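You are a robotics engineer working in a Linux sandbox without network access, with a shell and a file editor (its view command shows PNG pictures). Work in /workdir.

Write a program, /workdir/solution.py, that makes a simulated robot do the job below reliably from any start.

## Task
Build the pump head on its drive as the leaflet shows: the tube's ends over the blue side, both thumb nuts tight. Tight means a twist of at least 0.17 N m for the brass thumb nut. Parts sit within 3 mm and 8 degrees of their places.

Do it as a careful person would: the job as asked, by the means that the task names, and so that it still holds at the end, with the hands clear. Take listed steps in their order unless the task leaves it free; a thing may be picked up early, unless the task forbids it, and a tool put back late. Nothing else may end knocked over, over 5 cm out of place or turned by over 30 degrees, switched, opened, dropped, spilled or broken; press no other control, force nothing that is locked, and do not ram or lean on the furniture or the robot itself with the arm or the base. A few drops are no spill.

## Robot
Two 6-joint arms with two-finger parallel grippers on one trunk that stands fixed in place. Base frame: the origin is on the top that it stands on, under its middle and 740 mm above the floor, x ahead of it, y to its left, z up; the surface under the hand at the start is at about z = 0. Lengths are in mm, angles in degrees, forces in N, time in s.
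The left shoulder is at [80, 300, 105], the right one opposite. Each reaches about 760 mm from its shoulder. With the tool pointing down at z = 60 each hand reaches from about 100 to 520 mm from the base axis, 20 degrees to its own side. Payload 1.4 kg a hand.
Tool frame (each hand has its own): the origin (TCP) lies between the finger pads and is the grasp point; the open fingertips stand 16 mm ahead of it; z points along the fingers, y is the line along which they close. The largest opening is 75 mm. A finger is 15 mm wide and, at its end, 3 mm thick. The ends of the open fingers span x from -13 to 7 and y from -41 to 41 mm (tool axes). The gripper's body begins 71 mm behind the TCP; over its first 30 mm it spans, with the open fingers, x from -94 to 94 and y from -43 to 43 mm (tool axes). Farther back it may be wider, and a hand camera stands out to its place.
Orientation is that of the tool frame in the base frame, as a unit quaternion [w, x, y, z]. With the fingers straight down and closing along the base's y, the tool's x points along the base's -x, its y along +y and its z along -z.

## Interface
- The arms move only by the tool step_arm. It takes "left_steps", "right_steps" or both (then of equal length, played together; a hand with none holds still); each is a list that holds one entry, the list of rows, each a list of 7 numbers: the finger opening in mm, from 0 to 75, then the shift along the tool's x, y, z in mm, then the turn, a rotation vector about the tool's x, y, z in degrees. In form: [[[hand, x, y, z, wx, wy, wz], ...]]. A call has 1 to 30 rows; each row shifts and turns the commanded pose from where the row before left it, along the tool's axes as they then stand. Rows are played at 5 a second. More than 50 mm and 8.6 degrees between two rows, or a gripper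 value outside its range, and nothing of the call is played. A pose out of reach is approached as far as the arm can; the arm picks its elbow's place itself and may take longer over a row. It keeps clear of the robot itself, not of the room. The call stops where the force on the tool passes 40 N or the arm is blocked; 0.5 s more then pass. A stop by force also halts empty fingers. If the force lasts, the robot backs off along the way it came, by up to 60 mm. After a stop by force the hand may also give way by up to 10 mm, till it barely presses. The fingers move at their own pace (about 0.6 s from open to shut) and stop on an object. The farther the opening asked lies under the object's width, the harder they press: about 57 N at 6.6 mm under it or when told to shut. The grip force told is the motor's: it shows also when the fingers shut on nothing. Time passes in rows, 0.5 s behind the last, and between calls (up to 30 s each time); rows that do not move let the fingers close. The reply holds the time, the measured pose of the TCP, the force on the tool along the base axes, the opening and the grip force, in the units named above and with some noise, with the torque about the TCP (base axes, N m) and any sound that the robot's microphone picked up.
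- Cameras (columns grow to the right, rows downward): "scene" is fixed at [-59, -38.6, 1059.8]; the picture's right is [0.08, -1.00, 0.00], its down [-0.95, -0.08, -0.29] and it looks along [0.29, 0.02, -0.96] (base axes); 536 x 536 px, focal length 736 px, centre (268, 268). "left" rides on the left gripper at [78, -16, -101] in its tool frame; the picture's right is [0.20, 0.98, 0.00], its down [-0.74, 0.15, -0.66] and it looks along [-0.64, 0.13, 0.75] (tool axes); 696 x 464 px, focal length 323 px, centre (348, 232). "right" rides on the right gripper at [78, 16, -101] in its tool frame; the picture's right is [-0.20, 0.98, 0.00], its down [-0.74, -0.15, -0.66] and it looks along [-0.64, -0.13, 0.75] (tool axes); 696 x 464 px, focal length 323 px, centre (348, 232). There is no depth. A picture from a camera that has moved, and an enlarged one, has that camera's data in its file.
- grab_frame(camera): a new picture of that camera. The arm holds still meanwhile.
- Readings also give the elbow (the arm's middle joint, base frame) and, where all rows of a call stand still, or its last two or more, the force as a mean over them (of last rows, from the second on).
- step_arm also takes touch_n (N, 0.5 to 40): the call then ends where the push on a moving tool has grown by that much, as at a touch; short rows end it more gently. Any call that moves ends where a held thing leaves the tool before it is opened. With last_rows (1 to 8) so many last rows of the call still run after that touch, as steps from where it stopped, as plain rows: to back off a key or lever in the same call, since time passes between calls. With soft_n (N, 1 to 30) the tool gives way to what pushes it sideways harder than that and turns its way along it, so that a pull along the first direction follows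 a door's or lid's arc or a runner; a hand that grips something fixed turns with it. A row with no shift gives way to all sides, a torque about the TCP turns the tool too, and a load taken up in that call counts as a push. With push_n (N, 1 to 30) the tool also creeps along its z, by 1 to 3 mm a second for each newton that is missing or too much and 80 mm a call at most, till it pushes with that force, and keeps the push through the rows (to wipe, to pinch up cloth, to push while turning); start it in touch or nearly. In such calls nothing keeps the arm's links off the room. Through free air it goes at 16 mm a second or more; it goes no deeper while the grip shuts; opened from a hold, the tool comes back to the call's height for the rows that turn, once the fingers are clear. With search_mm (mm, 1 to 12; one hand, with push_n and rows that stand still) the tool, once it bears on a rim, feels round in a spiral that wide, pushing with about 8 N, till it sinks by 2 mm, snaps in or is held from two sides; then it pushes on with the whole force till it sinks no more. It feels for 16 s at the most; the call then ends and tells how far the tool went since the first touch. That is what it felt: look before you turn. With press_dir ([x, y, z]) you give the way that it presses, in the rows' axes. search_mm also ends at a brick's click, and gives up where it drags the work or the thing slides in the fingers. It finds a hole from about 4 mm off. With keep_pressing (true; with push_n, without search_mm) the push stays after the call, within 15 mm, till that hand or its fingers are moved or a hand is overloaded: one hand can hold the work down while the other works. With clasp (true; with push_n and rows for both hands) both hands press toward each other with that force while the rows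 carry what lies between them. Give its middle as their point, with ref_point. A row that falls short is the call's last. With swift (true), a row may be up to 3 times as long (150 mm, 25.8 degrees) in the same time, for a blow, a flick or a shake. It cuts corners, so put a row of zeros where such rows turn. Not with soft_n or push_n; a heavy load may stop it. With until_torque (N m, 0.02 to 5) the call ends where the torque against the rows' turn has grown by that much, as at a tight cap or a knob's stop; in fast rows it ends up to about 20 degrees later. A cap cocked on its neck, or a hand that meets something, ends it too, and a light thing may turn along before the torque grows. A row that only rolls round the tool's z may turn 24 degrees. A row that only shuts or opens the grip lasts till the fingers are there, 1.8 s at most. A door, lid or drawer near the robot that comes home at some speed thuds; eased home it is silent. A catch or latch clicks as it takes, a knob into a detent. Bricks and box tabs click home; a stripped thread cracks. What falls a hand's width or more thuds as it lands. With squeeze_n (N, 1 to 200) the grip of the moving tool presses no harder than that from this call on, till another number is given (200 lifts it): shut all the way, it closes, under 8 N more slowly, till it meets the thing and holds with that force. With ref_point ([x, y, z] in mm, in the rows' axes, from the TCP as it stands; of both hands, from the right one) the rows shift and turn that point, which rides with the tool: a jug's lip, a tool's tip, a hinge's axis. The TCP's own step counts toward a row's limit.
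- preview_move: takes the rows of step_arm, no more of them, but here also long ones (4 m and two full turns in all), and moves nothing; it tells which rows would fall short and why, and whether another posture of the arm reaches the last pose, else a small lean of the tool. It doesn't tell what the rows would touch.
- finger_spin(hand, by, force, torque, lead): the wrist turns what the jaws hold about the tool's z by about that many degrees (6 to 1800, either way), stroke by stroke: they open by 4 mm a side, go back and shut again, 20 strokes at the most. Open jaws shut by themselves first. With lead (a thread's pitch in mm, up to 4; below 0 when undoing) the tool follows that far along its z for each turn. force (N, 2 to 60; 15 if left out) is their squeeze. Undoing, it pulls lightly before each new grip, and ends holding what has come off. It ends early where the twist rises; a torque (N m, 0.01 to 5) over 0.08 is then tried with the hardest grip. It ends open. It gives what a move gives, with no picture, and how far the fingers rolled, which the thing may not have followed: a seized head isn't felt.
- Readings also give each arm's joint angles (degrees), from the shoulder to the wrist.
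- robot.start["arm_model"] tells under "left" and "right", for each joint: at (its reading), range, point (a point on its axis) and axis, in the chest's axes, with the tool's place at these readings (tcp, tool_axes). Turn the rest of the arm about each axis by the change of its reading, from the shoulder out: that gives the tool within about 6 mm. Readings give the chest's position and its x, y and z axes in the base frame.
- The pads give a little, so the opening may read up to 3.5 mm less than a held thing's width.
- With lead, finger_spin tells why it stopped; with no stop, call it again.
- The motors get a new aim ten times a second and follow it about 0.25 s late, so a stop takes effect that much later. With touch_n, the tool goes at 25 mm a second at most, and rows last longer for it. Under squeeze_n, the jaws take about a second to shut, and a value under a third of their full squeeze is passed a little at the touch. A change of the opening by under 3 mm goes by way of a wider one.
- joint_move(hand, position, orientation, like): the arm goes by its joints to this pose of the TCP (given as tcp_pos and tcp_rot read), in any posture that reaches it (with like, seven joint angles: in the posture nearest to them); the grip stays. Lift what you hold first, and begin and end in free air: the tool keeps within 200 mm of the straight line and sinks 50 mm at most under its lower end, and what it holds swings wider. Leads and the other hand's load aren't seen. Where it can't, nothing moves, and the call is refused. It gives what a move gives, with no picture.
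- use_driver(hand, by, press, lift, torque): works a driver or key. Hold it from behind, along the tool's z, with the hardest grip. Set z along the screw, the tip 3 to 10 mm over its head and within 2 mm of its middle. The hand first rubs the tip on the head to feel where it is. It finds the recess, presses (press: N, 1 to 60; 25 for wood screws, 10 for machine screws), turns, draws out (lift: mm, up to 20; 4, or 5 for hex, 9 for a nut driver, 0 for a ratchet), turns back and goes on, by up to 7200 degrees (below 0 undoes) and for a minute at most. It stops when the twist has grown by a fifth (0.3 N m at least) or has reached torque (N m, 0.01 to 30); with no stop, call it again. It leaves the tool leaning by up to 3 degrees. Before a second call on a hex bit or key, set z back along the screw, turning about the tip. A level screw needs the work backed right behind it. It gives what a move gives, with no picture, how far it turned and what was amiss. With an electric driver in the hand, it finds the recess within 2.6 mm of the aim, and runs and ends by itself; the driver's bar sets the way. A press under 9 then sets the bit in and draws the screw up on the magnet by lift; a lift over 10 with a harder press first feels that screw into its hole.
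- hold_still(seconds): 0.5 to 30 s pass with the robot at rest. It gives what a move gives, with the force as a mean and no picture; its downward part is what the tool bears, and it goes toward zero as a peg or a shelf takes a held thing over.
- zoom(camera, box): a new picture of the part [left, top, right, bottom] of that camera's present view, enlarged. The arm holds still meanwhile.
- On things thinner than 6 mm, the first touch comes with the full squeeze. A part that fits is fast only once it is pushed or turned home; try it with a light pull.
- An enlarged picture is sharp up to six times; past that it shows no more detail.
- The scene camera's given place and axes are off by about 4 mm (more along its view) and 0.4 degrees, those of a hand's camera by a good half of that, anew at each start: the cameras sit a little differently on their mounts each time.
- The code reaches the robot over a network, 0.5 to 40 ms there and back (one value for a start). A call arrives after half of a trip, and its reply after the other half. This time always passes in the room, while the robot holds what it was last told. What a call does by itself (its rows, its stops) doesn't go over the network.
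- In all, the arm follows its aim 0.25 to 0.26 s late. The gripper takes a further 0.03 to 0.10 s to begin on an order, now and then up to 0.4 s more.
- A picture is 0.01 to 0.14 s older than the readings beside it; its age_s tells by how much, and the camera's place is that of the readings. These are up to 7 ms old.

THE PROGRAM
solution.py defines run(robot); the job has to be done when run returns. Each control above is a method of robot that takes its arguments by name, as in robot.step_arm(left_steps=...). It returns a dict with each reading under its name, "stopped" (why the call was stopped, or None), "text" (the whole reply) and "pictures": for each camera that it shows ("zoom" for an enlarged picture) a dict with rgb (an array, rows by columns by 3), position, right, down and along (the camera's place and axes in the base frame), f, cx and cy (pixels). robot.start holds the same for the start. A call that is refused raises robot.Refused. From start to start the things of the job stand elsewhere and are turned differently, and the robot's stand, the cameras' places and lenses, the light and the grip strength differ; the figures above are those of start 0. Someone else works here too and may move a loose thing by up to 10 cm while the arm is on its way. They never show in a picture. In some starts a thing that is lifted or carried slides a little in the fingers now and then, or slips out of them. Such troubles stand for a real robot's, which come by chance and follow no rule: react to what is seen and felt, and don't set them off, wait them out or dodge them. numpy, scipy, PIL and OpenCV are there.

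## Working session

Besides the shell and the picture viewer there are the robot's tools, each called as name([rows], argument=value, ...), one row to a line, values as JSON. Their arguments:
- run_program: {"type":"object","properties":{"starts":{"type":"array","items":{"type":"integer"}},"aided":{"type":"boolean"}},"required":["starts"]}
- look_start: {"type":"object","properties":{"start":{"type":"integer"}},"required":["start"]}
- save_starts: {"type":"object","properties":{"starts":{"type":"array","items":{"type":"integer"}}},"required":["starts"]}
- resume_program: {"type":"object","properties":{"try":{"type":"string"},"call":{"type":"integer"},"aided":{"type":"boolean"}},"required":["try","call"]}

Start 0 reads:
time: 0.0
left_tcp_pos: [398.1, 295.9, 112.0]
left_tcp_rot: [-0.006, -0.002, 1.0, -0.003]
left_wrist_force: [0.1, -0.9, -0.4]
left_ft_torque: [0.02, -0.05, 0.02]
left_grip_width: 75.0
left_grasp_force: 0.0
left_joint angles: [0.5, 25.4, 0.0, 76.5, 78.8, 89.7, 0.6]
left_elbow: [192.9, 298.9, 343.9]
right_tcp_pos: [397.0, -295.3, 119.2]
right_tcp_rot: [-0.016, 0.002, 1.0, 0.003]
right_wrist_force: [0.1, 0.2, -0.4]
right_ft_torque: [0.0, 0.02, 0.0]
right_grip_width: 75.0
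right_grasp_force: 0.0
right_joint angles: [0.6, 26.3, 0.0, 73.8, 81.7, 89.7, 0.7]
right_elbow: [197.1, -299.0, 341.9]
chest position: [-0.1, 0.1, 105.0]
chest axes: [[1.0, 0.0, 0.0], [0.0, 1.0, 0.0], [0.0, 0.0, 1.0]]
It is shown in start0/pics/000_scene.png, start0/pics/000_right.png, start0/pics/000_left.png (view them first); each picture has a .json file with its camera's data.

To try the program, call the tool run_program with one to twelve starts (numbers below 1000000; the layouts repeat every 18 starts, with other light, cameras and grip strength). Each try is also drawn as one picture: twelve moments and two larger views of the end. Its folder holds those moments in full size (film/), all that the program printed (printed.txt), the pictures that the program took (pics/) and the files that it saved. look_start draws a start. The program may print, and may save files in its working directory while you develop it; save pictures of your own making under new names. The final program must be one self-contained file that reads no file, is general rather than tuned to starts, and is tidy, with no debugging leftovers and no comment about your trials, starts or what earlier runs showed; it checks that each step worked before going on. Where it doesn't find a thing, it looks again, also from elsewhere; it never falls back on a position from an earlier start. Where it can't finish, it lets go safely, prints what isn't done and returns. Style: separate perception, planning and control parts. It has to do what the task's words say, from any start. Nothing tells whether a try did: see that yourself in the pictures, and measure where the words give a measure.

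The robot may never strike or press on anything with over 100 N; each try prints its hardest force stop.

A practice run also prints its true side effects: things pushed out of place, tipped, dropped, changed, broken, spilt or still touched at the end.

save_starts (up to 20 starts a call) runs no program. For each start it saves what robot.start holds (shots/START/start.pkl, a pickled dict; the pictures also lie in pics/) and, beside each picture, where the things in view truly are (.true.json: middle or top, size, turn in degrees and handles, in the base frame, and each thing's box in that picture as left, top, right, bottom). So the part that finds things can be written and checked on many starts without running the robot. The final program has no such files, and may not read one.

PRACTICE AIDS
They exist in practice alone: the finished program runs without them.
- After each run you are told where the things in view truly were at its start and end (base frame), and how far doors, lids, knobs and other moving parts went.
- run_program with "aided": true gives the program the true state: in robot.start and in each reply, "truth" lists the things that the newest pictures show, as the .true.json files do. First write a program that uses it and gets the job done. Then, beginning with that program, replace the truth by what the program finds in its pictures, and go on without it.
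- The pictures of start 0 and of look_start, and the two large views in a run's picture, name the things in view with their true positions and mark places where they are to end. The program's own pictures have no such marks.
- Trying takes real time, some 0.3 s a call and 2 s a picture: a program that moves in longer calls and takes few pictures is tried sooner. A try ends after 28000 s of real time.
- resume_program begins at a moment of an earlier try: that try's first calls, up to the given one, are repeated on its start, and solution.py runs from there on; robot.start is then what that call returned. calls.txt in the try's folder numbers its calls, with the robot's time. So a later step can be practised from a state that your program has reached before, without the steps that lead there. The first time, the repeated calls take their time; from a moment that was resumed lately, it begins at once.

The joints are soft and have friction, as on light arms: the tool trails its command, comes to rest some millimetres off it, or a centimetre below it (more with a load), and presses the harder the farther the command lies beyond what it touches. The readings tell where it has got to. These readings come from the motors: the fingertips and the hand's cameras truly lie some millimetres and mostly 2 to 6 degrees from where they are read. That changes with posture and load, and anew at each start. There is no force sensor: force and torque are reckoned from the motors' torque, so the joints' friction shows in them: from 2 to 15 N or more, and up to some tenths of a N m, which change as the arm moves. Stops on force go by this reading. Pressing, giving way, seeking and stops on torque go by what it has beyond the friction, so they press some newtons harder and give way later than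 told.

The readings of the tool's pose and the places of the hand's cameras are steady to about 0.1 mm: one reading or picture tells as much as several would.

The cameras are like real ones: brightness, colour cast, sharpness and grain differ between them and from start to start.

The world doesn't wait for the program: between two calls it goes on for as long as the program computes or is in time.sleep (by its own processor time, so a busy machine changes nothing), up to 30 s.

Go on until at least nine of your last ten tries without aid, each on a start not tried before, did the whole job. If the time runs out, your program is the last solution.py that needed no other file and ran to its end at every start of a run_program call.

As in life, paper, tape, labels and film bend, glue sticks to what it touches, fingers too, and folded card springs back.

```bash
cd /workdir; ls -laR . | head -50; cat start0/pics/*.json; nproc; free -g; python3 -c "import cv2, scipy, numpy; print(cv2.__version__, scipy.__version__, numpy.__version__)"; python3 --version; pip list 2>/dev/null
```

```text
.:
total 16
drwxr-xr-x  4 agent agent 4096 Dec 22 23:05 .
drwxr-xr-x 22 root  root  4096 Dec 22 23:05 ..
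drwxr-xr-x  2 agent agent 4096 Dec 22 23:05 pics
drwxr-xr-x  3 agent agent 4096 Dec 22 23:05 start0

./pics:
total 8
drwxr-xr-x 2 agent agent 4096 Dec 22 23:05 .
drwxr-xr-x 4 agent agent 4096 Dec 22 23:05 ..

./start0:
total 12
drwxr-xr-x 3 agent agent 4096 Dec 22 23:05 .
drwxr-xr-x 4 agent agent 4096 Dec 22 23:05 ..
drwxr-xr-x 2 agent agent 4096 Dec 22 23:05 pics

./start0/pics:
total 1284
drwxr-xr-x 2 agent agent   4096 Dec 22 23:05 .
drwxr-xr-x 3 agent agent   4096 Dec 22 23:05 ..
-rw-r--r-- 1 agent agent    196 Jan  1  1970 000_left.json
-rw-r--r-- 1 agent agent 468658 Jan  1  1970 000_left.png
-rw-r--r-- 1 agent agent    197 Jan  1  1970 000_right.json
-rw-r--r-- 1 agent agent 394562 Jan  1  1970 000_right.png
-rw-r--r-- 1 agent agent    196 Jan  1  1970 000_scene.json
-rw-r--r-- 1 agent agent 422839 Jan  1  1970 000_scene.png
{"position": [322.3, 280.0, 213.9], "right": [-0.2049, 0.9788, -0.0016], "down": [0.7458, 0.1571, 0.6473], "along": [0.6338, 0.1314, -0.7622], "f": 322.9, "cx": 348.0, "cy": 232.0, "age_s": 0.113}{"position": [322.6, -278.0, 222.5], "right": [0.2065, 0.9784, -0.0006], "down": [0.7576, -0.1595, 0.633], "along": [0.6193, -0.1311, -0.7742], "f": 322.9, "cx": 348.0, "cy": 232.0, "age_s": 0.112}{"position": [-59.0, -38.6, 1059.8], "right": [0.0833, -0.9965, 0.0], "down": [-0.9523, -0.0796, -0.2946], "along": [0.2935, 0.0245, -0.9556], "f": 736.3, "cx": 268.0, "cy": 268.0, "age_s": 0.121}2
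               total        used        free      shared  buff/cache   available
Mem:               3           0           3           0           0           3
Swap:              0           0           0
4.12.0 1.16.1 2.3.5
Python 3.13.15
```

View /workdir/start0/pics/000_scene.png

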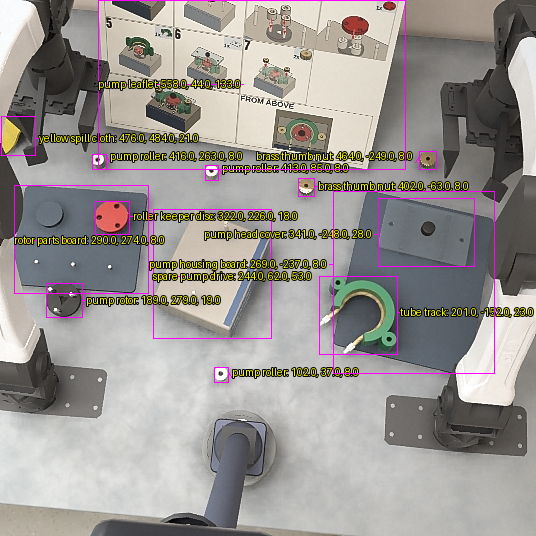

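View /workdir/start0/pics/000_right.png

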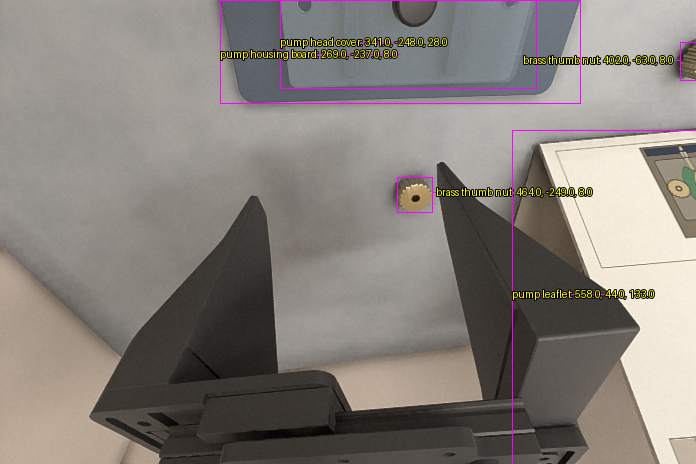

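View /workdir/start0/pics/000_left.png

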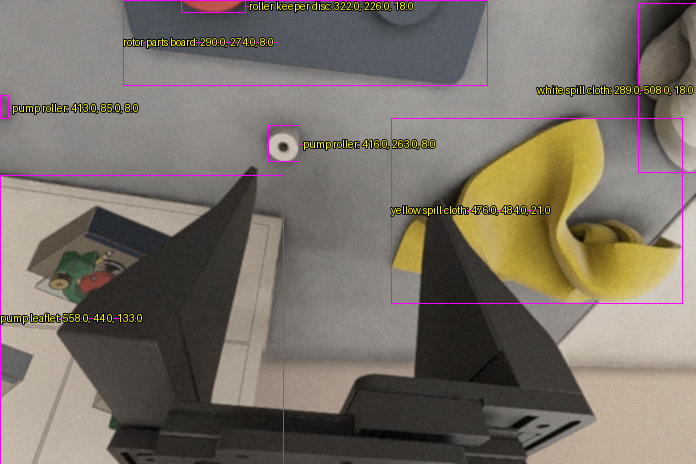

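save_starts(starts=[0,1,2,3,4,5,6,7,8,9,10,11,12,13,14,15,16,17])

```text
shots/0: start.pkl, pics/000_scene.true.json, pics/000_right.true.json, pics/000_left.true.json
shots/1: start.pkl, pics/000_scene.true.json, pics/000_right.true.json, pics/000_left.true.json
shots/2: start.pkl, pics/000_scene.true.json, pics/000_right.true.json, pics/000_left.true.json
shots/3: start.pkl, pics/000_scene.true.json, pics/000_right.true.json, pics/000_left.true.json
shots/4: start.pkl, pics/000_scene.true.json, pics/000_right.true.json, pics/000_left.true.json
shots/5: start.pkl, pics/000_scene.true.json, pics/000_right.true.json, pics/000_left.true.json
shots/6: start.pkl, pics/000_scene.true.json, pics/000_right.true.json, pics/000_left.true.json
shots/7: start.pkl, pics/000_scene.true.json, pics/000_right.true.json, pics/000_left.true.json
shots/8: start.pkl, pics/000_scene.true.json, pics/000_right.true.json, pics/000_left.true.json
shots/9: start.pkl, pics/000_scene.true.json, pics/000_right.true.json, pics/000_left.true.json
shots/10: start.pkl, pics/000_scene.true.json, pics/000_right.true.json, pics/000_left.true.json
shots/11: start.pkl, pics/000_scene.true.json, pics/000_right.true.json, pics/000_left.true.json
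shots/12: start.pkl, pics/000_scene.true.json, pics/000_right.true.json, pics/000_left.true.json
shots/13: start.pkl, pics/000_scene.true.json, pics/000_right.true.json, pics/000_left.true.json
shots/14: start.pkl, pics/000_scene.true.json, pics/000_right.true.json, pics/000_left.true.json
shots/15: start.pkl, pics/000_scene.true.json, pics/000_right.true.json, pics/000_left.true.json
shots/16: start.pkl, pics/000_scene.true.json, pics/000_right.true.json, pics/000_left.true.json
shots/17: start.pkl, pics/000_scene.true.json, pics/000_right.true.json, pics/000_left.true.json
```

```bash
cd /workdir; ls shots/0 shots/0/pics; cat shots/0/pics/000_scene.true.json; echo; python3 -c "
import pickle
d=pickle.load(open('shots/0/start.pkl','rb'))
for k,v in d.items():
    if k=='pictures':
        for c,p in v.items(): print(c,{a:(b if a!='rgb' else b.shape) for a,b in p.items()})
    else: print(k,repr(v))
"
```

```text
shots/0:
pics
start.pkl

shots/0/pics:
000_left.json
000_left.png
000_left.true.json
000_right.json
000_right.png
000_right.true.json
000_scene.json
000_scene.png
000_scene.true.json
{"time_s": 0.0, "things": [{"name": "spare pump drive", "centre": [244.0, 62.0, 53.0], "size": [150.0, 120.0, 106.0], "yaw": -18.0, "tilt": 0, "foot_top_z": [0.0, 106.0], "box": [153, 209, 271, 338]}, {"name": "pump rotor", "centre": [189.0, 279.0, 19.0], "size": [50.0, 50.0, 31.0], "yaw": -38.0, "tilt": 8, "foot_top_z": [-1.0, 39.0], "box": [46, 283, 82, 317]}, {"name": "pump roller", "centre": [102.0, 37.0, 8.0], "size": [18.0, 19.0, 16.0], "yaw": -170.0, "tilt": 0, "foot_top_z": [0.0, 16.0], "box": [214, 367, 228, 382]}, {"name": "pump roller", "centre": [416.0, 263.0, 8.0], "size": [18.0, 19.0, 16.0], "yaw": 169.0, "tilt": 0, "foot_top_z": [0.0, 16.0], "box": [92, 154, 106, 169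]}, {"name": "pump roller", "centre": [413.0, 85.0, 8.0], "size": [18.0, 19.0, 16.0], "yaw": -126.0, "tilt": 0, "foot_top_z": [0.0, 16.0], "box": [205, 165, 218, 180]}, {"name": "roller keeper disc", "centre": [322.0, 226.0, 18.0], "size": [50.0, 50.0, 8.0], "yaw": -109.0, "tilt": 0, "foot_top_z": [14.0, 22.0], "box": [95, 201, 129, 234]}, {"name": "tube track", "centre": [201.0, -152.0, 23.0], "size": [127.0, 103.0, 34.0], "yaw": -135.0, "tilt": 0, "foot_top_z": [6.0, 40.0], "box": [319, 276, 397, 354]}, {"name": "pump head cover", "centre": [341.0, -248.0, 28.0], "size": [132.0, 80.0, 23.0], "yaw": -99.0, "tilt": 0, "foot_top_z": [16.0, 39.0], "box": [378, 198, 474, 266]}, {"name": "brass thumb nut", "centre": [402.0, -63.0, 8.0], "size": [25.0, 25.0, 15.0], "yaw": 148.0, "tilt": 0, "foot_top_z": [0.0, 15.0], "box": [298, 178, 314, 196]}, {"name": "brass thumb nut", "centre": [464.0, -249.0, 8.0], "size": [25.0, 25.0, 15.0], "yaw": -98.0, "tilt": 0, "foot_top_z": [0.0, 15.0], "box": [419, 151, 436, 169]}, {"name": "rotor parts board", "centre": [290.0, 274.0, 8.0], "size": [190.0, 160.0, 15.0], "yaw": -89.0, "tilt": 0, "foot_top_z": [0.0, 15.0], "box": [14, 185, 148, 293]}, {"name": "pump housing board", "centre": [269.0, -237.0, 8.0], "size": [200.0, 250.0, 16.0], "yaw": -99.0, "tilt": 0, "foot_top_z": [0.0, 16.0], "box": [333, 191, 494, 373]}, {"name": "yellow spill cloth", "centre": [476.0, 484.0, 21.0], "corners": [[379.0, 449.0, 11.0], [527.0, 362.0, 3.0], [535.0, 480.0, 3.0], [463.0, 588.0, 14.0]], "top_z": 71.0, "own_corners": [[498.0, 519.0, 3.0], [463.0, 588.0, 14.0], [392.0, 454.0, 3.0], [527.0, 362.0, 3.0]], "lies_open": 0.36, "box": [1, 116, 35, 155]}, {"name": "white spill cloth", "centre": [289.0, 508.0, 18.0], "corners": [[165.0, 573.0, 3.0], [245.0, 433.0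, 17.0], [399.0, 553.0, 3.0], [389.0, 581.0, 6.0]], "top_z": 56.0, "own_corners": [[362.0, 527.0, 3.0], [244.0, 467.0, 3.0], [165.0, 573.0, 3.0], [405.0, 571.0, 3.0]], "lies_open": 0.45}, {"name": "pump leaflet", "centre": [558.0, 44.0, 133.0], "size": [420.0, 193.0, 265.0], "yaw": -95.0, "tilt": 0, "foot_top_z": [0.0, 265.0], "box": [98, 0, 405, 169]}]}
stopped None
text 'time: 0.0\nleft_tcp_pos: [398.1, 295.9, 112.0]\nleft_tcp_rot: [-0.006, -0.002, 1.0, -0.003]\nleft_wrist_force: [0.1, -0.9, -0.4]\nleft_ft_torque: [0.02, -0.05, 0.02]\nleft_grip_width: 75.0\nleft_grasp_force: 0.0\nleft_joint angles: [0.5, 25.4, 0.0, 76.5, 78.8, 89.7, 0.6]\nleft_elbow: [192.9, 298.9, 343.9]\nright_tcp_pos: [397.0, -295.3, 119.2]\nright_tcp_rot: [-0.016, 0.002, 1.0, 0.003]\nright_wrist_force: [0.1, 0.2, -0.4]\nright_ft_torque: [0.0, 0.02, 0.0]\nright_grip_width: 75.0\nright_grasp_force: 0.0\nright_joint angles: [0.6, 26.3, 0.0, 73.8, 81.7, 89.7, 0.7]\nright_elbow: [197.1, -299.0, 341.9]\nchest position: [-0.1, 0.1, 105.0]\nchest axes: [[1.0, 0.0, 0.0], [0.0, 1.0, 0.0], [0.0, 0.0, 1.0]]'
time 0.0
left_tcp_pos [398.1, 295.9, 112.0]
left_tcp_rot [-0.006, -0.002, 1.0, -0.003]
left_wrist_force [0.1, -0.9, -0.4]
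left_ft_torque [0.02, -0.05, 0.02]
left_grip_width 75.0
left_grasp_force 0.0
left_joint angles [0.5, 25.4, 0.0, 76.5, 78.8, 89.7, 0.6]
left_elbow [192.9, 298.9, 343.9]
right_tcp_pos [397.0, -295.3, 119.2]
right_tcp_rot [-0.016, 0.002, 1.0, 0.003]
right_wrist_force [0.1, 0.2, -0.4]
right_ft_torque [0.0, 0.02, 0.0]
right_grip_width 75.0
right_grasp_force 0.0
right_joint angles [0.6, 26.3, 0.0, 73.8, 81.7, 89.7, 0.7]
right_elbow [197.1, -299.0, 341.9]
chest position [-0.1, 0.1, 105.0]
chest axes [[1.0, 0.0, 0.0], [0.0, 1.0, 0.0], [0.0, 0.0, 1.0]]
scene {'position': array([ -59. ,  -38.6, 1059.8]), 'right': array([ 0.0833, -0.9965,  0.    ]), 'down': array([-0.9523, -0.0796, -0.2946]), 'along': array([ 0.2935,  0.0245, -0.9556]), 'f': 736.3, 'cx': 268.0, 'cy': 268.0, 'age_s': 0.121, 'rgb': (536, 536, 3)}
right {'position': array([ 322.6, -278. ,  222.5]), 'right': array([ 2.065e-01,  9.784e-01, -6.000e-04]), 'down': array([ 0.7576, -0.1595,  0.633 ]), 'along': array([ 0.6193, -0.1311, -0.7742]), 'f': 322.9, 'cx': 348.0, 'cy': 232.0, 'age_s': 0.112, 'rgb': (464, 696, 3)}
left {'position': array([322.3, 280. , 213.9]), 'right': array([-0.2049,  0.9788, -0.0016]), 'down': array([0.7458, 0.1571, 0.6473]), 'along': array([ 0.6338,  0.1314, -0.7622]), 'f': 322.9, 'cx': 348.0, 'cy': 232.0, 'age_s': 0.113, 'rgb': (464, 696, 3)}
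arm_model {'left': {'at': [0.48, 25.39, 0.0, 76.51, 78.82, 89.71, 0.63], 'range': [[-148.0, 173.0], [-88.0, 118.0], [0.0, 0.0], [2.0, 175.0], [-88.0, 88.0], [2.0, 178.0], [-118.0, 118.0]], 'point': [[60.0, 300.0, -40.9], [80.0, 299.8, 0.0], [80.0, 299.8, 0.0], [193.2, 298.9, 238.5], [445.3, 296.7, 246.7], [483.9, 296.4, 172.2], [443.9, 296.6, 137.4]], 'axis': [[0.0, 0.0, -1.0], [0.0084, 1.0, 0.0], [0.0, 0.0, 0.0], [0.0084, 1.0, 0.0], [0.0084, 1.0, 0.0], [0.9999, -0.0084, -0.0127], [0.0127, 0.0049, 0.9999]], 'slides': [False, False, False, False, False, False, False], 'tcp': [398.2, 295.8, 7.0], 'tool_axes': [[-0.9999, -0.0026, 0.0128], [-0.0027, 1.0, -0.0049], [-0.0127, -0.0049, -0.9999]]}, 'right': {'at': [0.55, 26.28, 0.0, 73.79, 81.73, 89.7, 0.71], 'range': [[-148.0, 173.0], [-88.0, 118.0], [0.0, 0.0], [2.0, 175.0], [-88.0, 88.0], [2.0, 178.0], [-118.0, 118.0]], 'point': [[60.0, -300.0, -40.9], [80.0, -299.8, 0.0], [80.0, -299.8, 0.0], [196.9, -298.7, 236.8], [448.6, -296.2, 253.0], [485.7, -295.9, 177.8], [445.1, -296.1, 143.8]], 'axis': [[0.0, 0.0, 1.0], [-0.0096, 1.0, 0.0], [0.0, 0.0, 0.0], [-0.0096, 1.0, 0.0], [-0.0096, 1.0, 0.0], [-0.9995, -0.0096, 0.0314], [-0.0314, 0.0049, -0.9995]], 'slides': [False, False, False, False, False, False, False], 'tcp': [397.0, -295.3, 14.2], 'tool_axes': [[-0.9995, 0.0027, 0.0314], [0.0029, 1.0, 0.0049], [-0.0314, 0.0049, -0.9995]]}}
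```

```bash
cd /workdir; mkdir -p tmp; python3 -c "
import pickle, numpy as np
from PIL import Image
for n in range(3):
    ims=[pickle.load(open(f'shots/{s}/start.pkl','rb'))['pictures']['scene']['rgb'] for s in range(6*n,6*n+6)]
    Image.fromarray(np.vstack([np.hstack(ims[:3]),np.hstack(ims[3:])])).save(f'tmp/m{n}.png')
"
```

```text
(no output)
```

View /workdir/tmp/m0.png

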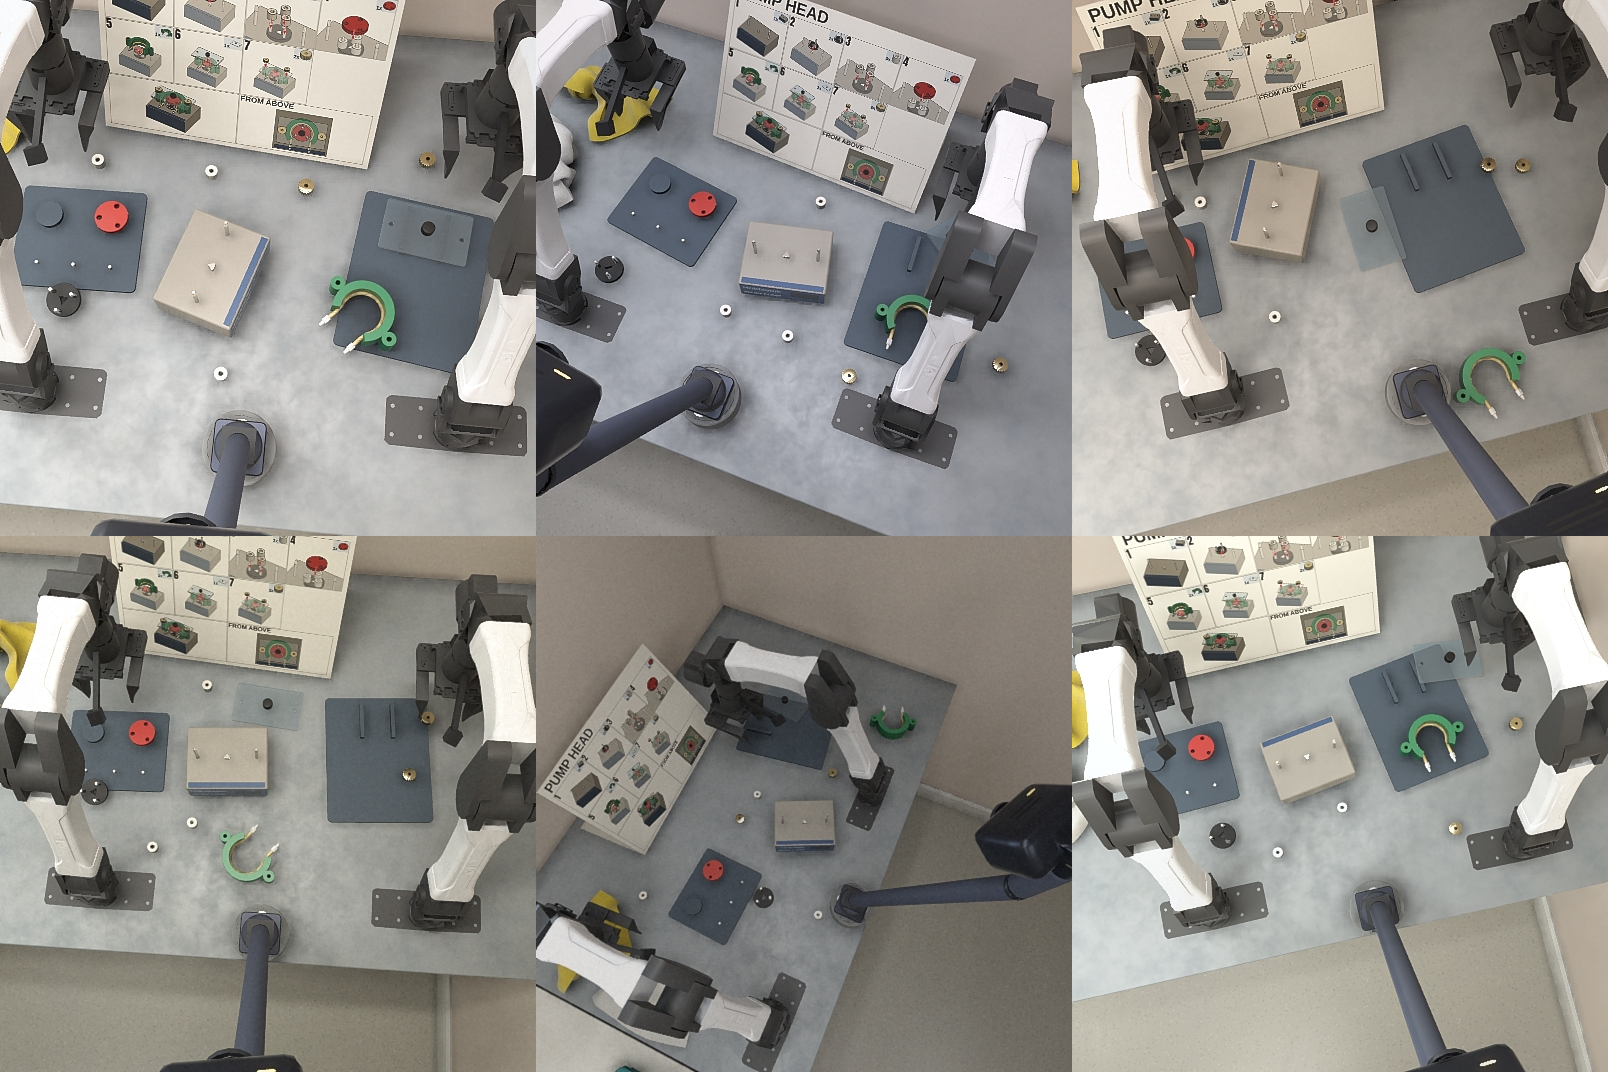

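View /workdir/tmp/m1.png

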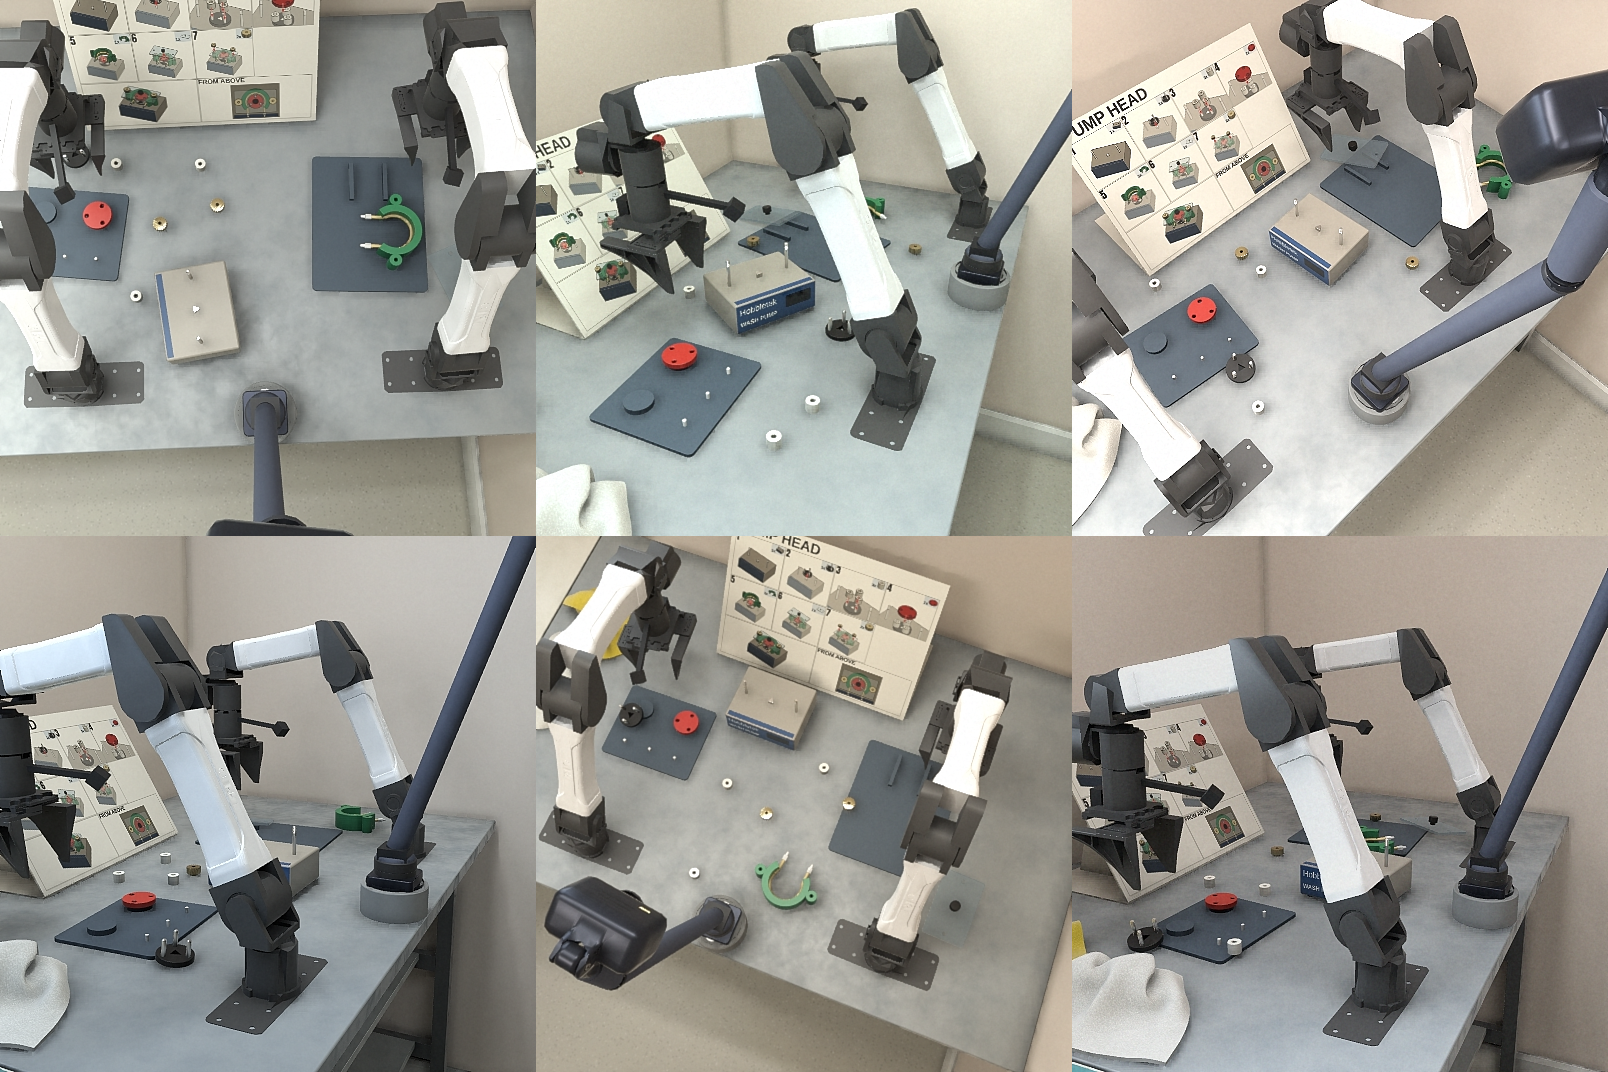

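View /workdir/tmp/m2.png

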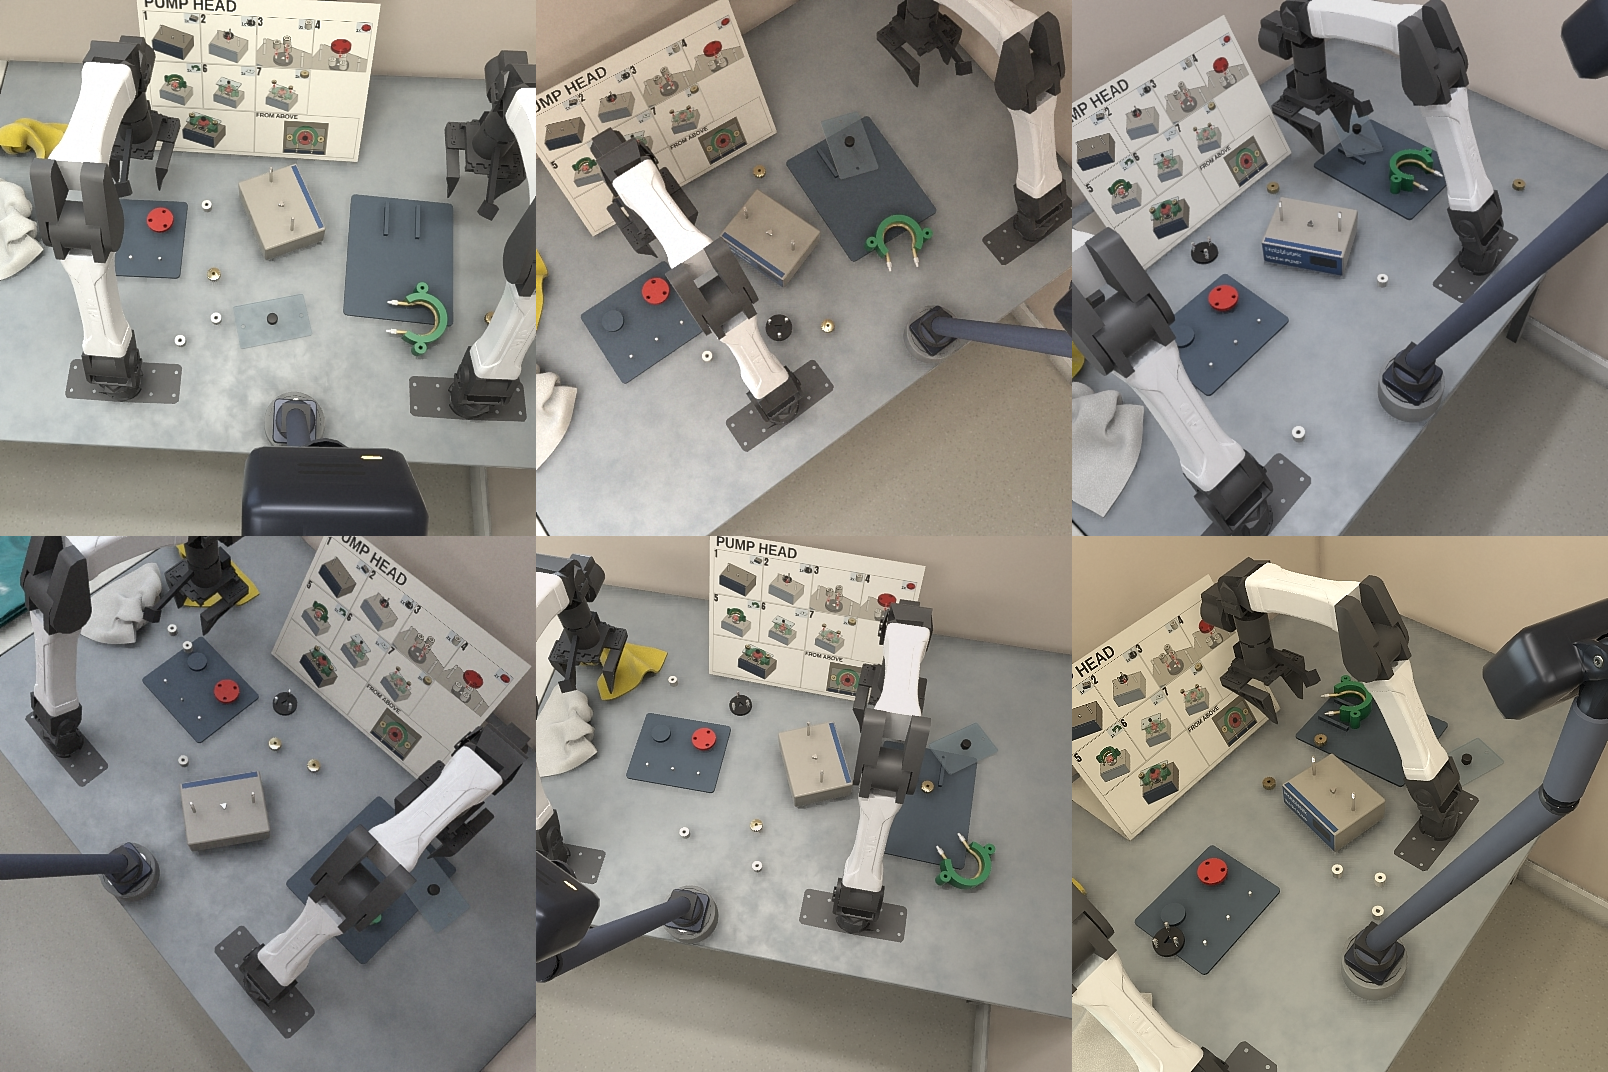

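```bash
cd /workdir; cat > tmp/tab.py <<'E'
import json,pickle,numpy as np
for s in range(18):
    seen={}
    for c in ['scene','left','right']:
        for t in json.load(open(f'shots/{s}/pics/000_{c}.true.json'))['things']:
            seen[(t['name'],tuple(t['centre']))]=t
    d=pickle.load(open(f'shots/{s}/start.pkl','rb'))
    print('== start',s,'cam',d['pictures']['scene']['position'],d['pictures']['scene']['f'],'L',d['left_tcp_pos'],'R',d['right_tcp_pos'],d['chest position'])
    out=[]
    for (n,c),t in sorted(seen.items()):
        if 'cloth' in n: continue
        out.append(f"{n.replace('pump ','').replace('brass thumb ','').replace('roller keeper ','')} {[int(x) for x in c]} y{t.get('yaw'):.0f}"+(f" T{t.get('tilt')}" if t.get('tilt') else ''))
    print('; '.join(out))
E
python3 tmp/tab.py
```

```text
== start 0 cam [ -59.   -38.6 1059.8] 736.3 L [398.1, 295.9, 112.0] R [397.0, -295.3, 119.2] [-0.1, 0.1, 105.0]
nut [402, -63, 8] y148; nut [464, -249, 8] y-98; head cover [341, -248, 28] y-99; housing board [269, -237, 8] y-99; leaflet [558, 44, 133] y-95; roller [102, 37, 8] y-170; roller [413, 85, 8] y-126; roller [416, 263, 8] y169; rotor [189, 279, 19] y-38 T8; disc [322, 226, 18] y-109; rotor parts board [290, 274, 8] y-89; spare drive [244, 62, 53] y-18; tube track [201, -152, 23] y-135
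== start 1 cam [-118.5 -199.1 1043.9] 620.7 L [398.2, 295.3, 118.7] R [396.3, -295.6, 118.8] [0.0, 0.1, 104.9]
nut [113, -203, 8] y-135; nut [219, -436, 8] y-140; head cover [397, -327, 25] y-127 T9; housing board [289, -273, 8] y-89; leaflet [555, -16, 133] y-94; roller [142, -82, 8] y-27; roller [147, 35, 8] y170; roller [404, -49, 8] y-108; rotor [148, 262, 16] y6; disc [320, 153, 18] y-119; rotor parts board [296, 206, 8] y-99; spare drive [261, -36, 53] y-77; tube track [228, -274, 23] y-89
== start 2 cam [ -14.6  128.1 1075. ] 655.0 L [397.2, 295.5, 119.0] R [397.1, -295.2, 124.7] [0.1, 0.2, 104.9]
nut [325, -282, 8] y-90; nut [339, -223, 14] y31; head cover [282, -1, 15] y2 T5; housing board [290, -129, 8] y-83; leaflet [574, 135, 133] y-87; roller [173, 191, 8] y171; roller [396, 269, 8] y172; roller [414, 316, 8] y89; rotor [171, 398, 16] y-36; disc [317, 319, 18] y-110; rotor parts board [285, 367, 8] y-90; spare drive [343, 147, 53] y155; tube track [-11, -119, 17] y-71
== start 3 cam [   1.6   -6.3 1068.7] 572.4 L [396.2, 295.7, 112.3] R [397.1, -295.8, 118.9] [-0.0, 0.2, 105.0]
nut [312, -261, 14] y-132; nut [429, -296, 14] y-108; head cover [437, 16, 12] y-96; housing board [343, -204, 8] y-86; leaflet [616, 97, 133] y-94; roller [142, 210, 8] y-1; roller [193, 141, 8] y-20; roller [469, 138, 8] y-70; rotor [238, 332, 20] y0 T11; disc [360, 253, 18] y-108; rotor parts board [327, 300, 8] y-88; spare drive [310, 82, 53] y-86; tube track [140, 30, 17] y51
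== start 4 cam [  32.1  203.7 1074. ] 435.2 L [396.8, 295.1, 112.1] R [396.9, -295.7, 119.2] [-0.0, -0.1, 104.9]
nut [178, -314, 8] y163; nut [347, -93, 8] y137; folded teal scrub top [169, 636, 29] y-89; head cover [394, -472, 18] y-8; housing board [349, -394, 8] y-81; leaflet [627, -115, 133] y-88; roller [64, 50, 8] y-20; roller [336, -172, 8] y120; roller [470, 181, 8] y-59; rotor [202, 65, 16] y100; disc [342, 58, 18] y-112; rotor parts board [312, 107, 8] y-92; spare drive [183, -136, 53] y-155; tube track [84, -534, 17] y17
== start 5 cam [  63.6   58.7 1094.9] 564.0 L [397.2, 295.0, 117.1] R [394.7, -295.2, 123.7] [0.1, -0.0, 105.1]
nut [112, -183, 8] y-102; nut [287, -348, 8] y-60; head cover [443, -250, 20] y-93 T7; housing board [345, -166, 8] y-80; leaflet [623, 81, 133] y-89; roller [140, 159, 8] y-64; roller [198, 21, 8] y18; rotor [195, 257, 16] y126; disc [370, 262, 18] y-107; rotor parts board [336, 309, 8] y-87; spare drive [299, 66, 53] y99; tube track [284, -177, 23] y-80
== start 6 cam [ -24.9    2.4 1086.9] 641.6 L [396.8, 295.1, 113.1] R [397.6, -294.9, 119.8] [-0.1, 0.1, 104.9]
nut [333, 172, 8] y130; nut [364, 70, 8] y-145; head cover [211, -355, 12] y-159; housing board [323, -196, 8] y-93; leaflet [619, 97, 133] y-89; roller [205, 213, 8] y141; roller [443, 99, 8] y34; roller [450, 250, 8] y-178; rotor [474, 327, 16] y-71; disc [351, 281, 18] y-117; rotor parts board [325, 332, 8] y-97; spare drive [169, 106, 53] y-172; tube track [299, -230, 23] y175
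== start 7 cam [-66.5 903.6 547.9] 574.1 L [396.8, 295.3, 113.3] R [398.9, -295.4, 119.3] [-0.1, 0.1, 105.0]
nut [138, -109, 8] y-19; nut [442, 1, 14] y86; head cover [476, -129, 21] y-14 T9; housing board [336, -65, 8] y-104; leaflet [624, 166, 133] y-92; roller [154, 374, 8] y-63; roller [174, 451, 8] y144; roller [460, 205, 8] y6; rotor [180, 198, 16] y-174; disc [367, 369, 18] y-110; rotor parts board [335, 417, 8] y-90; spare drive [333, 182, 53] y-123; tube track [285, -217, 17] y-125
== start 8 cam [-223.3  295.   924.9] 577.5 L [397.2, 294.9, 114.2] R [394.9, -296.3, 120.8] [0.0, 0.1, 105.0]
nut [139, -232, 8] y151; nut [380, -10, 8] y-128; head cover [427, -354, 24] y23 T11; housing board [299, -350, 8] y-84; leaflet [564, -59, 133] y-88; roller [117, 159, 8] y130; roller [321, -11, 8] y-122; roller [433, 150, 8] y107; rotor [191, 138, 19] y22 T8; disc [323, 121, 18] y-114; rotor parts board [295, 171, 8] y-94; spare drive [292, -133, 53] y-172; tube track [181, -519, 17] y152
== start 9 cam [-271.4 1013.3  405.1] 727.6 L [397.1, 295.2, 113.0] R [396.4, -295.5, 119.7] [0.1, -0.1, 105.2]
nut [362, -22, 8] y173; head cover [442, -353, 23] y17 T9; housing board [343, -293, 8] y-87; leaflet [615, -21, 133] y-87; roller [368, 32, 8] y-135; roller [446, -61, 8] y-110; roller [457, 63, 8] y101; rotor [202, 285, 19] y94 T7; disc [346, 161, 18] y-107; rotor parts board [311, 207, 8] y-87; spare drive [231, -32, 53] y179; tube track [213, -467, 17] y-45
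== start 10 cam [-168.1 -231.2 1371.6] 736.3 L [398.3, 294.7, 112.6] R [396.9, -295.5, 119.3] [0.0, 0.0, 105.0]
nut [233, 2, 8] y0; nut [308, -141, 14] y167; head cover [190, -395, 12] y178; housing board [335, -233, 8] y-90; leaflet [622, 26, 133] y-91; roller [73, 85, 8] y-42; roller [262, 98, 8] y-161; roller [362, -69, 8] y-8; rotor [325, 339, 27] y-143 T14; disc [352, 226, 18] y-109; rotor parts board [319, 273, 8] y-89; spare drive [439, 74, 53] y-91; tube track [120, -87, 17] y83
== start 11 cam [-217.1 1063.6  465.1] 736.3 L [395.8, 295.7, 113.6] R [397.8, -295.7, 119.5] [0.0, 0.1, 105.0]
nut [335, -397, 14] y-11; nut [429, -117, 8] y72; head cover [208, -413, 17] y147 T8; housing board [332, -302, 8] y-87; leaflet [619, -15, 133] y-92; roller [282, 278, 14] y69; roller [353, 66, 8] y-173; roller [457, 73, 8] y-7; rotor [414, 304, 20] y-95 T12; disc [380, 157, 18] y-116; rotor parts board [353, 208, 8] y-96; spare drive [217, -3, 53] y174; tube track [258, -199, 21] y-45 T4
== start 12 cam [-111.2   37.5 1026.9] 580.4 L [397.7, 295.4, 114.9] R [396.8, -294.9, 126.3] [0.0, -0.2, 105.0]
nut [204, -352, 8] y54; nut [264, 158, 8] y-67; head cover [182, 45, 12] y104; housing board [319, -191, 8] y-94; leaflet [624, 97, 133] y-91; roller [135, 207, 8] y-8; roller [180, 147, 8] y-111; roller [406, 184, 8] y101; rotor [314, 424, 20] y96 T10; disc [367, 269, 18] y-110; rotor parts board [335, 317, 8] y-90; spare drive [391, 39, 53] y23; tube track [194, -212, 22] y177 T5
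== start 13 cam [ -95.3  363.5 1351.1] 736.3 L [396.5, 295.2, 112.3] R [398.4, -295.0, 118.8] [0.1, 0.2, 105.0]
nut [126, 145, 8] y36; nut [459, 70, 8] y-130; head cover [400, -107, 28] y162; housing board [318, -76, 8] y-94; leaflet [620, 195, 133] y-93; roller [209, 358, 8] y151; roller [379, 278, 8] y92; roller [451, 265, 8] y172; rotor [178, 220, 16] y-60; disc [367, 369, 18] y-110; rotor parts board [335, 417, 8] y-90; spare drive [325, 136, 53] y-161; tube track [177, -60, 21] y-115 T7
== start 14 cam [-216.8  445.5  896.1] 637.3 L [396.3, 296.0, 112.4] R [396.9, -295.6, 119.0] [-0.0, 0.1, 105.0]
nut [97, -519, 8] y28; nut [475, -198, 8] y-46; head cover [443, -429, 28] y-36; housing board [337, -404, 8] y-90; leaflet [613, -93, 133] y-89; roller [86, 164, 8] y-68; roller [164, -148, 8] y-13; roller [414, 145, 9] y-91 T90; rotor [459, 5, 16] y-54; disc [348, 62, 18] y-110; rotor parts board [317, 110, 8] y-90; spare drive [318, -134, 53] y-154; tube track [276, -404, 23] y-90
== start 15 cam [  53.8 -324.4 1062.9] 585.7 L [393.1, 296.7, 109.1] R [398.0, -295.7, 126.6] [0.0, -0.0, 105.0]
nut [367, 21, 8] y-155; nut [394, -62, 8] y8; head cover [390, -381, 20] y-95 T8; housing board [328, -291, 8] y-88; leaflet [609, -19, 133] y-86; roller [209, 111, 8] y108; roller [373, 303, 14] y-121; roller [376, 359, 8] y101; rotor [442, 77, 16] y171; disc [367, 169, 18] y-110; rotor parts board [335, 217, 8] y-90; spare drive [202, -26, 53] y149; tube track [267, -294, 23] y-88
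== start 16 cam [-184.9 -252.1 1107.4] 584.0 L [398.0, 295.3, 113.5] R [397.7, -295.2, 119.5] [-0.1, 0.2, 105.0]
nut [200, -81, 8] y-13; nut [345, -407, 14] y108; head cover [452, -474, 21] y130 T8; housing board [315, -402, 8] y-92; leaflet [628, -109, 133] y-92; roller [117, -101, 8] y-140; roller [158, 56, 8] y-106; roller [501, 176, 8] y72; rotor [471, 15, 16] y-65; disc [367, 69, 18] y-110; rotor parts board [335, 117, 8] y-90; spare drive [347, -172, 53] y24; tube track [198, -492, 21] y132 T5
== start 17 cam [-210.1  378.5  972. ] 659.1 L [398.2, 295.3, 105.5] R [397.8, -295.3, 118.8] [-0.0, 0.1, 105.0]
nut [352, -336, 14] y-172; nut [368, -193, 8] y122; head cover [91, -460, 12] y-111; housing board [291, -429, 8] y-87; leaflet [582, -160, 133] y-91; roller [47, -83, 8] y-137; roller [80, -139, 8] y-37; roller [148, -110, 8] y-133; rotor [289, 154, 22] y-19; disc [317, 19, 18] y-110; rotor parts board [285, 67, 8] y-90; spare drive [233, -216, 53] y166; tube track [369, -451, 23] y136
```

```bash
cd /workdir; cat > solution.py <<'E'
from PIL import Image
def run(robot):
    for i,b in enumerate([[135,0,265,130],[255,0,385,130],[135,50,265,180],[250,60,360,170],[232,160,332,260],[375,270,465,360],[230,275,320,365],[125,190,195,260],[170,260,250,340]]):
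        r=robot.zoom(camera='scene',box=b)
        p=r['pictures']['zoom']
        print(p['rgb'].shape,p['f'],p['cx'],p['cy'],r['time'])
        Image.fromarray(p['rgb']).save(f'z{i}.png')
    print(r['text'])
    print(dir(robot))
E
```

```text
(no output)
```

run_program(starts=[12])

```text
start 12: the program crashed; ended at 0 s after 1 calls; force stops 0; side effects: none; picture: runs/002_start12/film.png
truly, at the start (base frame, mm): spare pump drive middle [391.0, 39.0, 53.0], turned 23.0 degrees; pump rotor middle [314.0, 424.0, 20.0], turned 96.0 degrees; pump roller middle [406.0, 184.0, 8.0], turned 101.0 degrees; pump roller middle [135.0, 207.0, 8.0], turned -8.0 degrees; pump roller middle [180.0, 147.0, 8.0], turned -111.0 degrees; roller keeper disc middle [367.0, 269.0, 18.0], turned -110.0 degrees; tube track middle [194.0, -212.0, 22.0], turned 177.0 degrees; pump head cover middle [182.0, 45.0, 12.0], turned 104.0 degrees; brass thumb nut middle [264.0, 158.0, 8.0], turned -67.0 degrees; brass thumb nut middle [204.0, -352.0, 8.0], turned 54.0 degrees; rotor parts board middle [335.0, 317.0, 8.0], turned -90.0 degrees; pump housing board middle [319.0, -191.0, 8.0], turned -94.0 degrees; white spill cloth middle [339.0, 558.0, 18.0], its own corners [[412.0, 577.0, 3.0], [294.0, 517.0, 3.0], [215.0, 623.0, 3.0], [455.0, 621.0, 3.0]], 45% lying open; yellow spill cloth middle [526.0, 534.0, 21.0], its own corners [[548.0, 569.0, 3.0], [513.0, 638.0, 14.0], [442.0, 504.0, 3.0], [577.0, 412.0, 3.0]], 36% lying open; pump leaflet middle [624.0, 97.0, 133.0], turned -91.0 degrees
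truly, at the end (base frame, mm): spare pump drive middle [391.0, 39.0, 53.0], turned 23.0 degrees; pump rotor middle [314.0, 424.0, 20.0], turned 96.0 degrees; pump roller middle [406.0, 184.0, 8.0], turned 101.0 degrees; pump roller middle [135.0, 207.0, 8.0], turned -8.0 degrees; pump roller middle [180.0, 147.0, 8.0], turned -111.0 degrees; roller keeper disc middle [367.0, 269.0, 18.0], turned -110.0 degrees; tube track middle [194.0, -212.0, 22.0], turned 177.0 degrees; pump head cover middle [182.0, 45.0, 12.0], turned 104.0 degrees; brass thumb nut middle [264.0, 158.0, 8.0], turned -67.0 degrees; brass thumb nut middle [204.0, -352.0, 8.0], turned 54.0 degrees; rotor parts board middle [335.0, 317.0, 8.0], turned -90.0 degrees; pump housing board middle [319.0, -191.0, 8.0], turned -94.0 degrees; white spill cloth middle [339.0, 558.0, 18.0], its own corners [[412.0, 577.0, 3.0], [294.0, 517.0, 3.0], [215.0, 623.0, 3.0], [455.0, 621.0, 3.0]], 45% lying open; yellow spill cloth middle [526.0, 534.0, 21.0], its own corners [[548.0, 569.0, 3.0], [513.0, 638.0, 14.0], [442.0, 504.0, 3.0], [577.0, 412.0, 3.0]], 36% lying open; pump leaflet middle [624.0, 97.0, 133.0], turned -91.0 degrees
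Traceback (most recent call last):
  File "solution.py", line 6, in run
    print(p['rgb'].shape,p['f'],p['cx'],p['cy'],r['time'])
                                                ~^^^^^^^^
KeyError: 'time'
```

```bash
cd /workdir; cat > solution.py <<'E'
from PIL import Image
def run(robot):
    for i,b in enumerate([[135,0,265,130],[255,0,385,130],[135,50,265,180],[250,60,360,170],[232,160,332,260],[375,270,465,360],[230,275,320,365],[125,190,195,260],[170,260,250,340]]):
        r=robot.zoom(camera='scene',box=b)
        p=r['pictures']['zoom']
        print(p['rgb'].shape,p['f'],p['cx'],p['cy'],r.keys())
        Image.fromarray(p['rgb']).save(f'z{i}.png')
    print(r['text'])
    r=robot.grab_frame(camera='left')
    print(r.keys(), r['text'])
E
```

```text
(no output)
```

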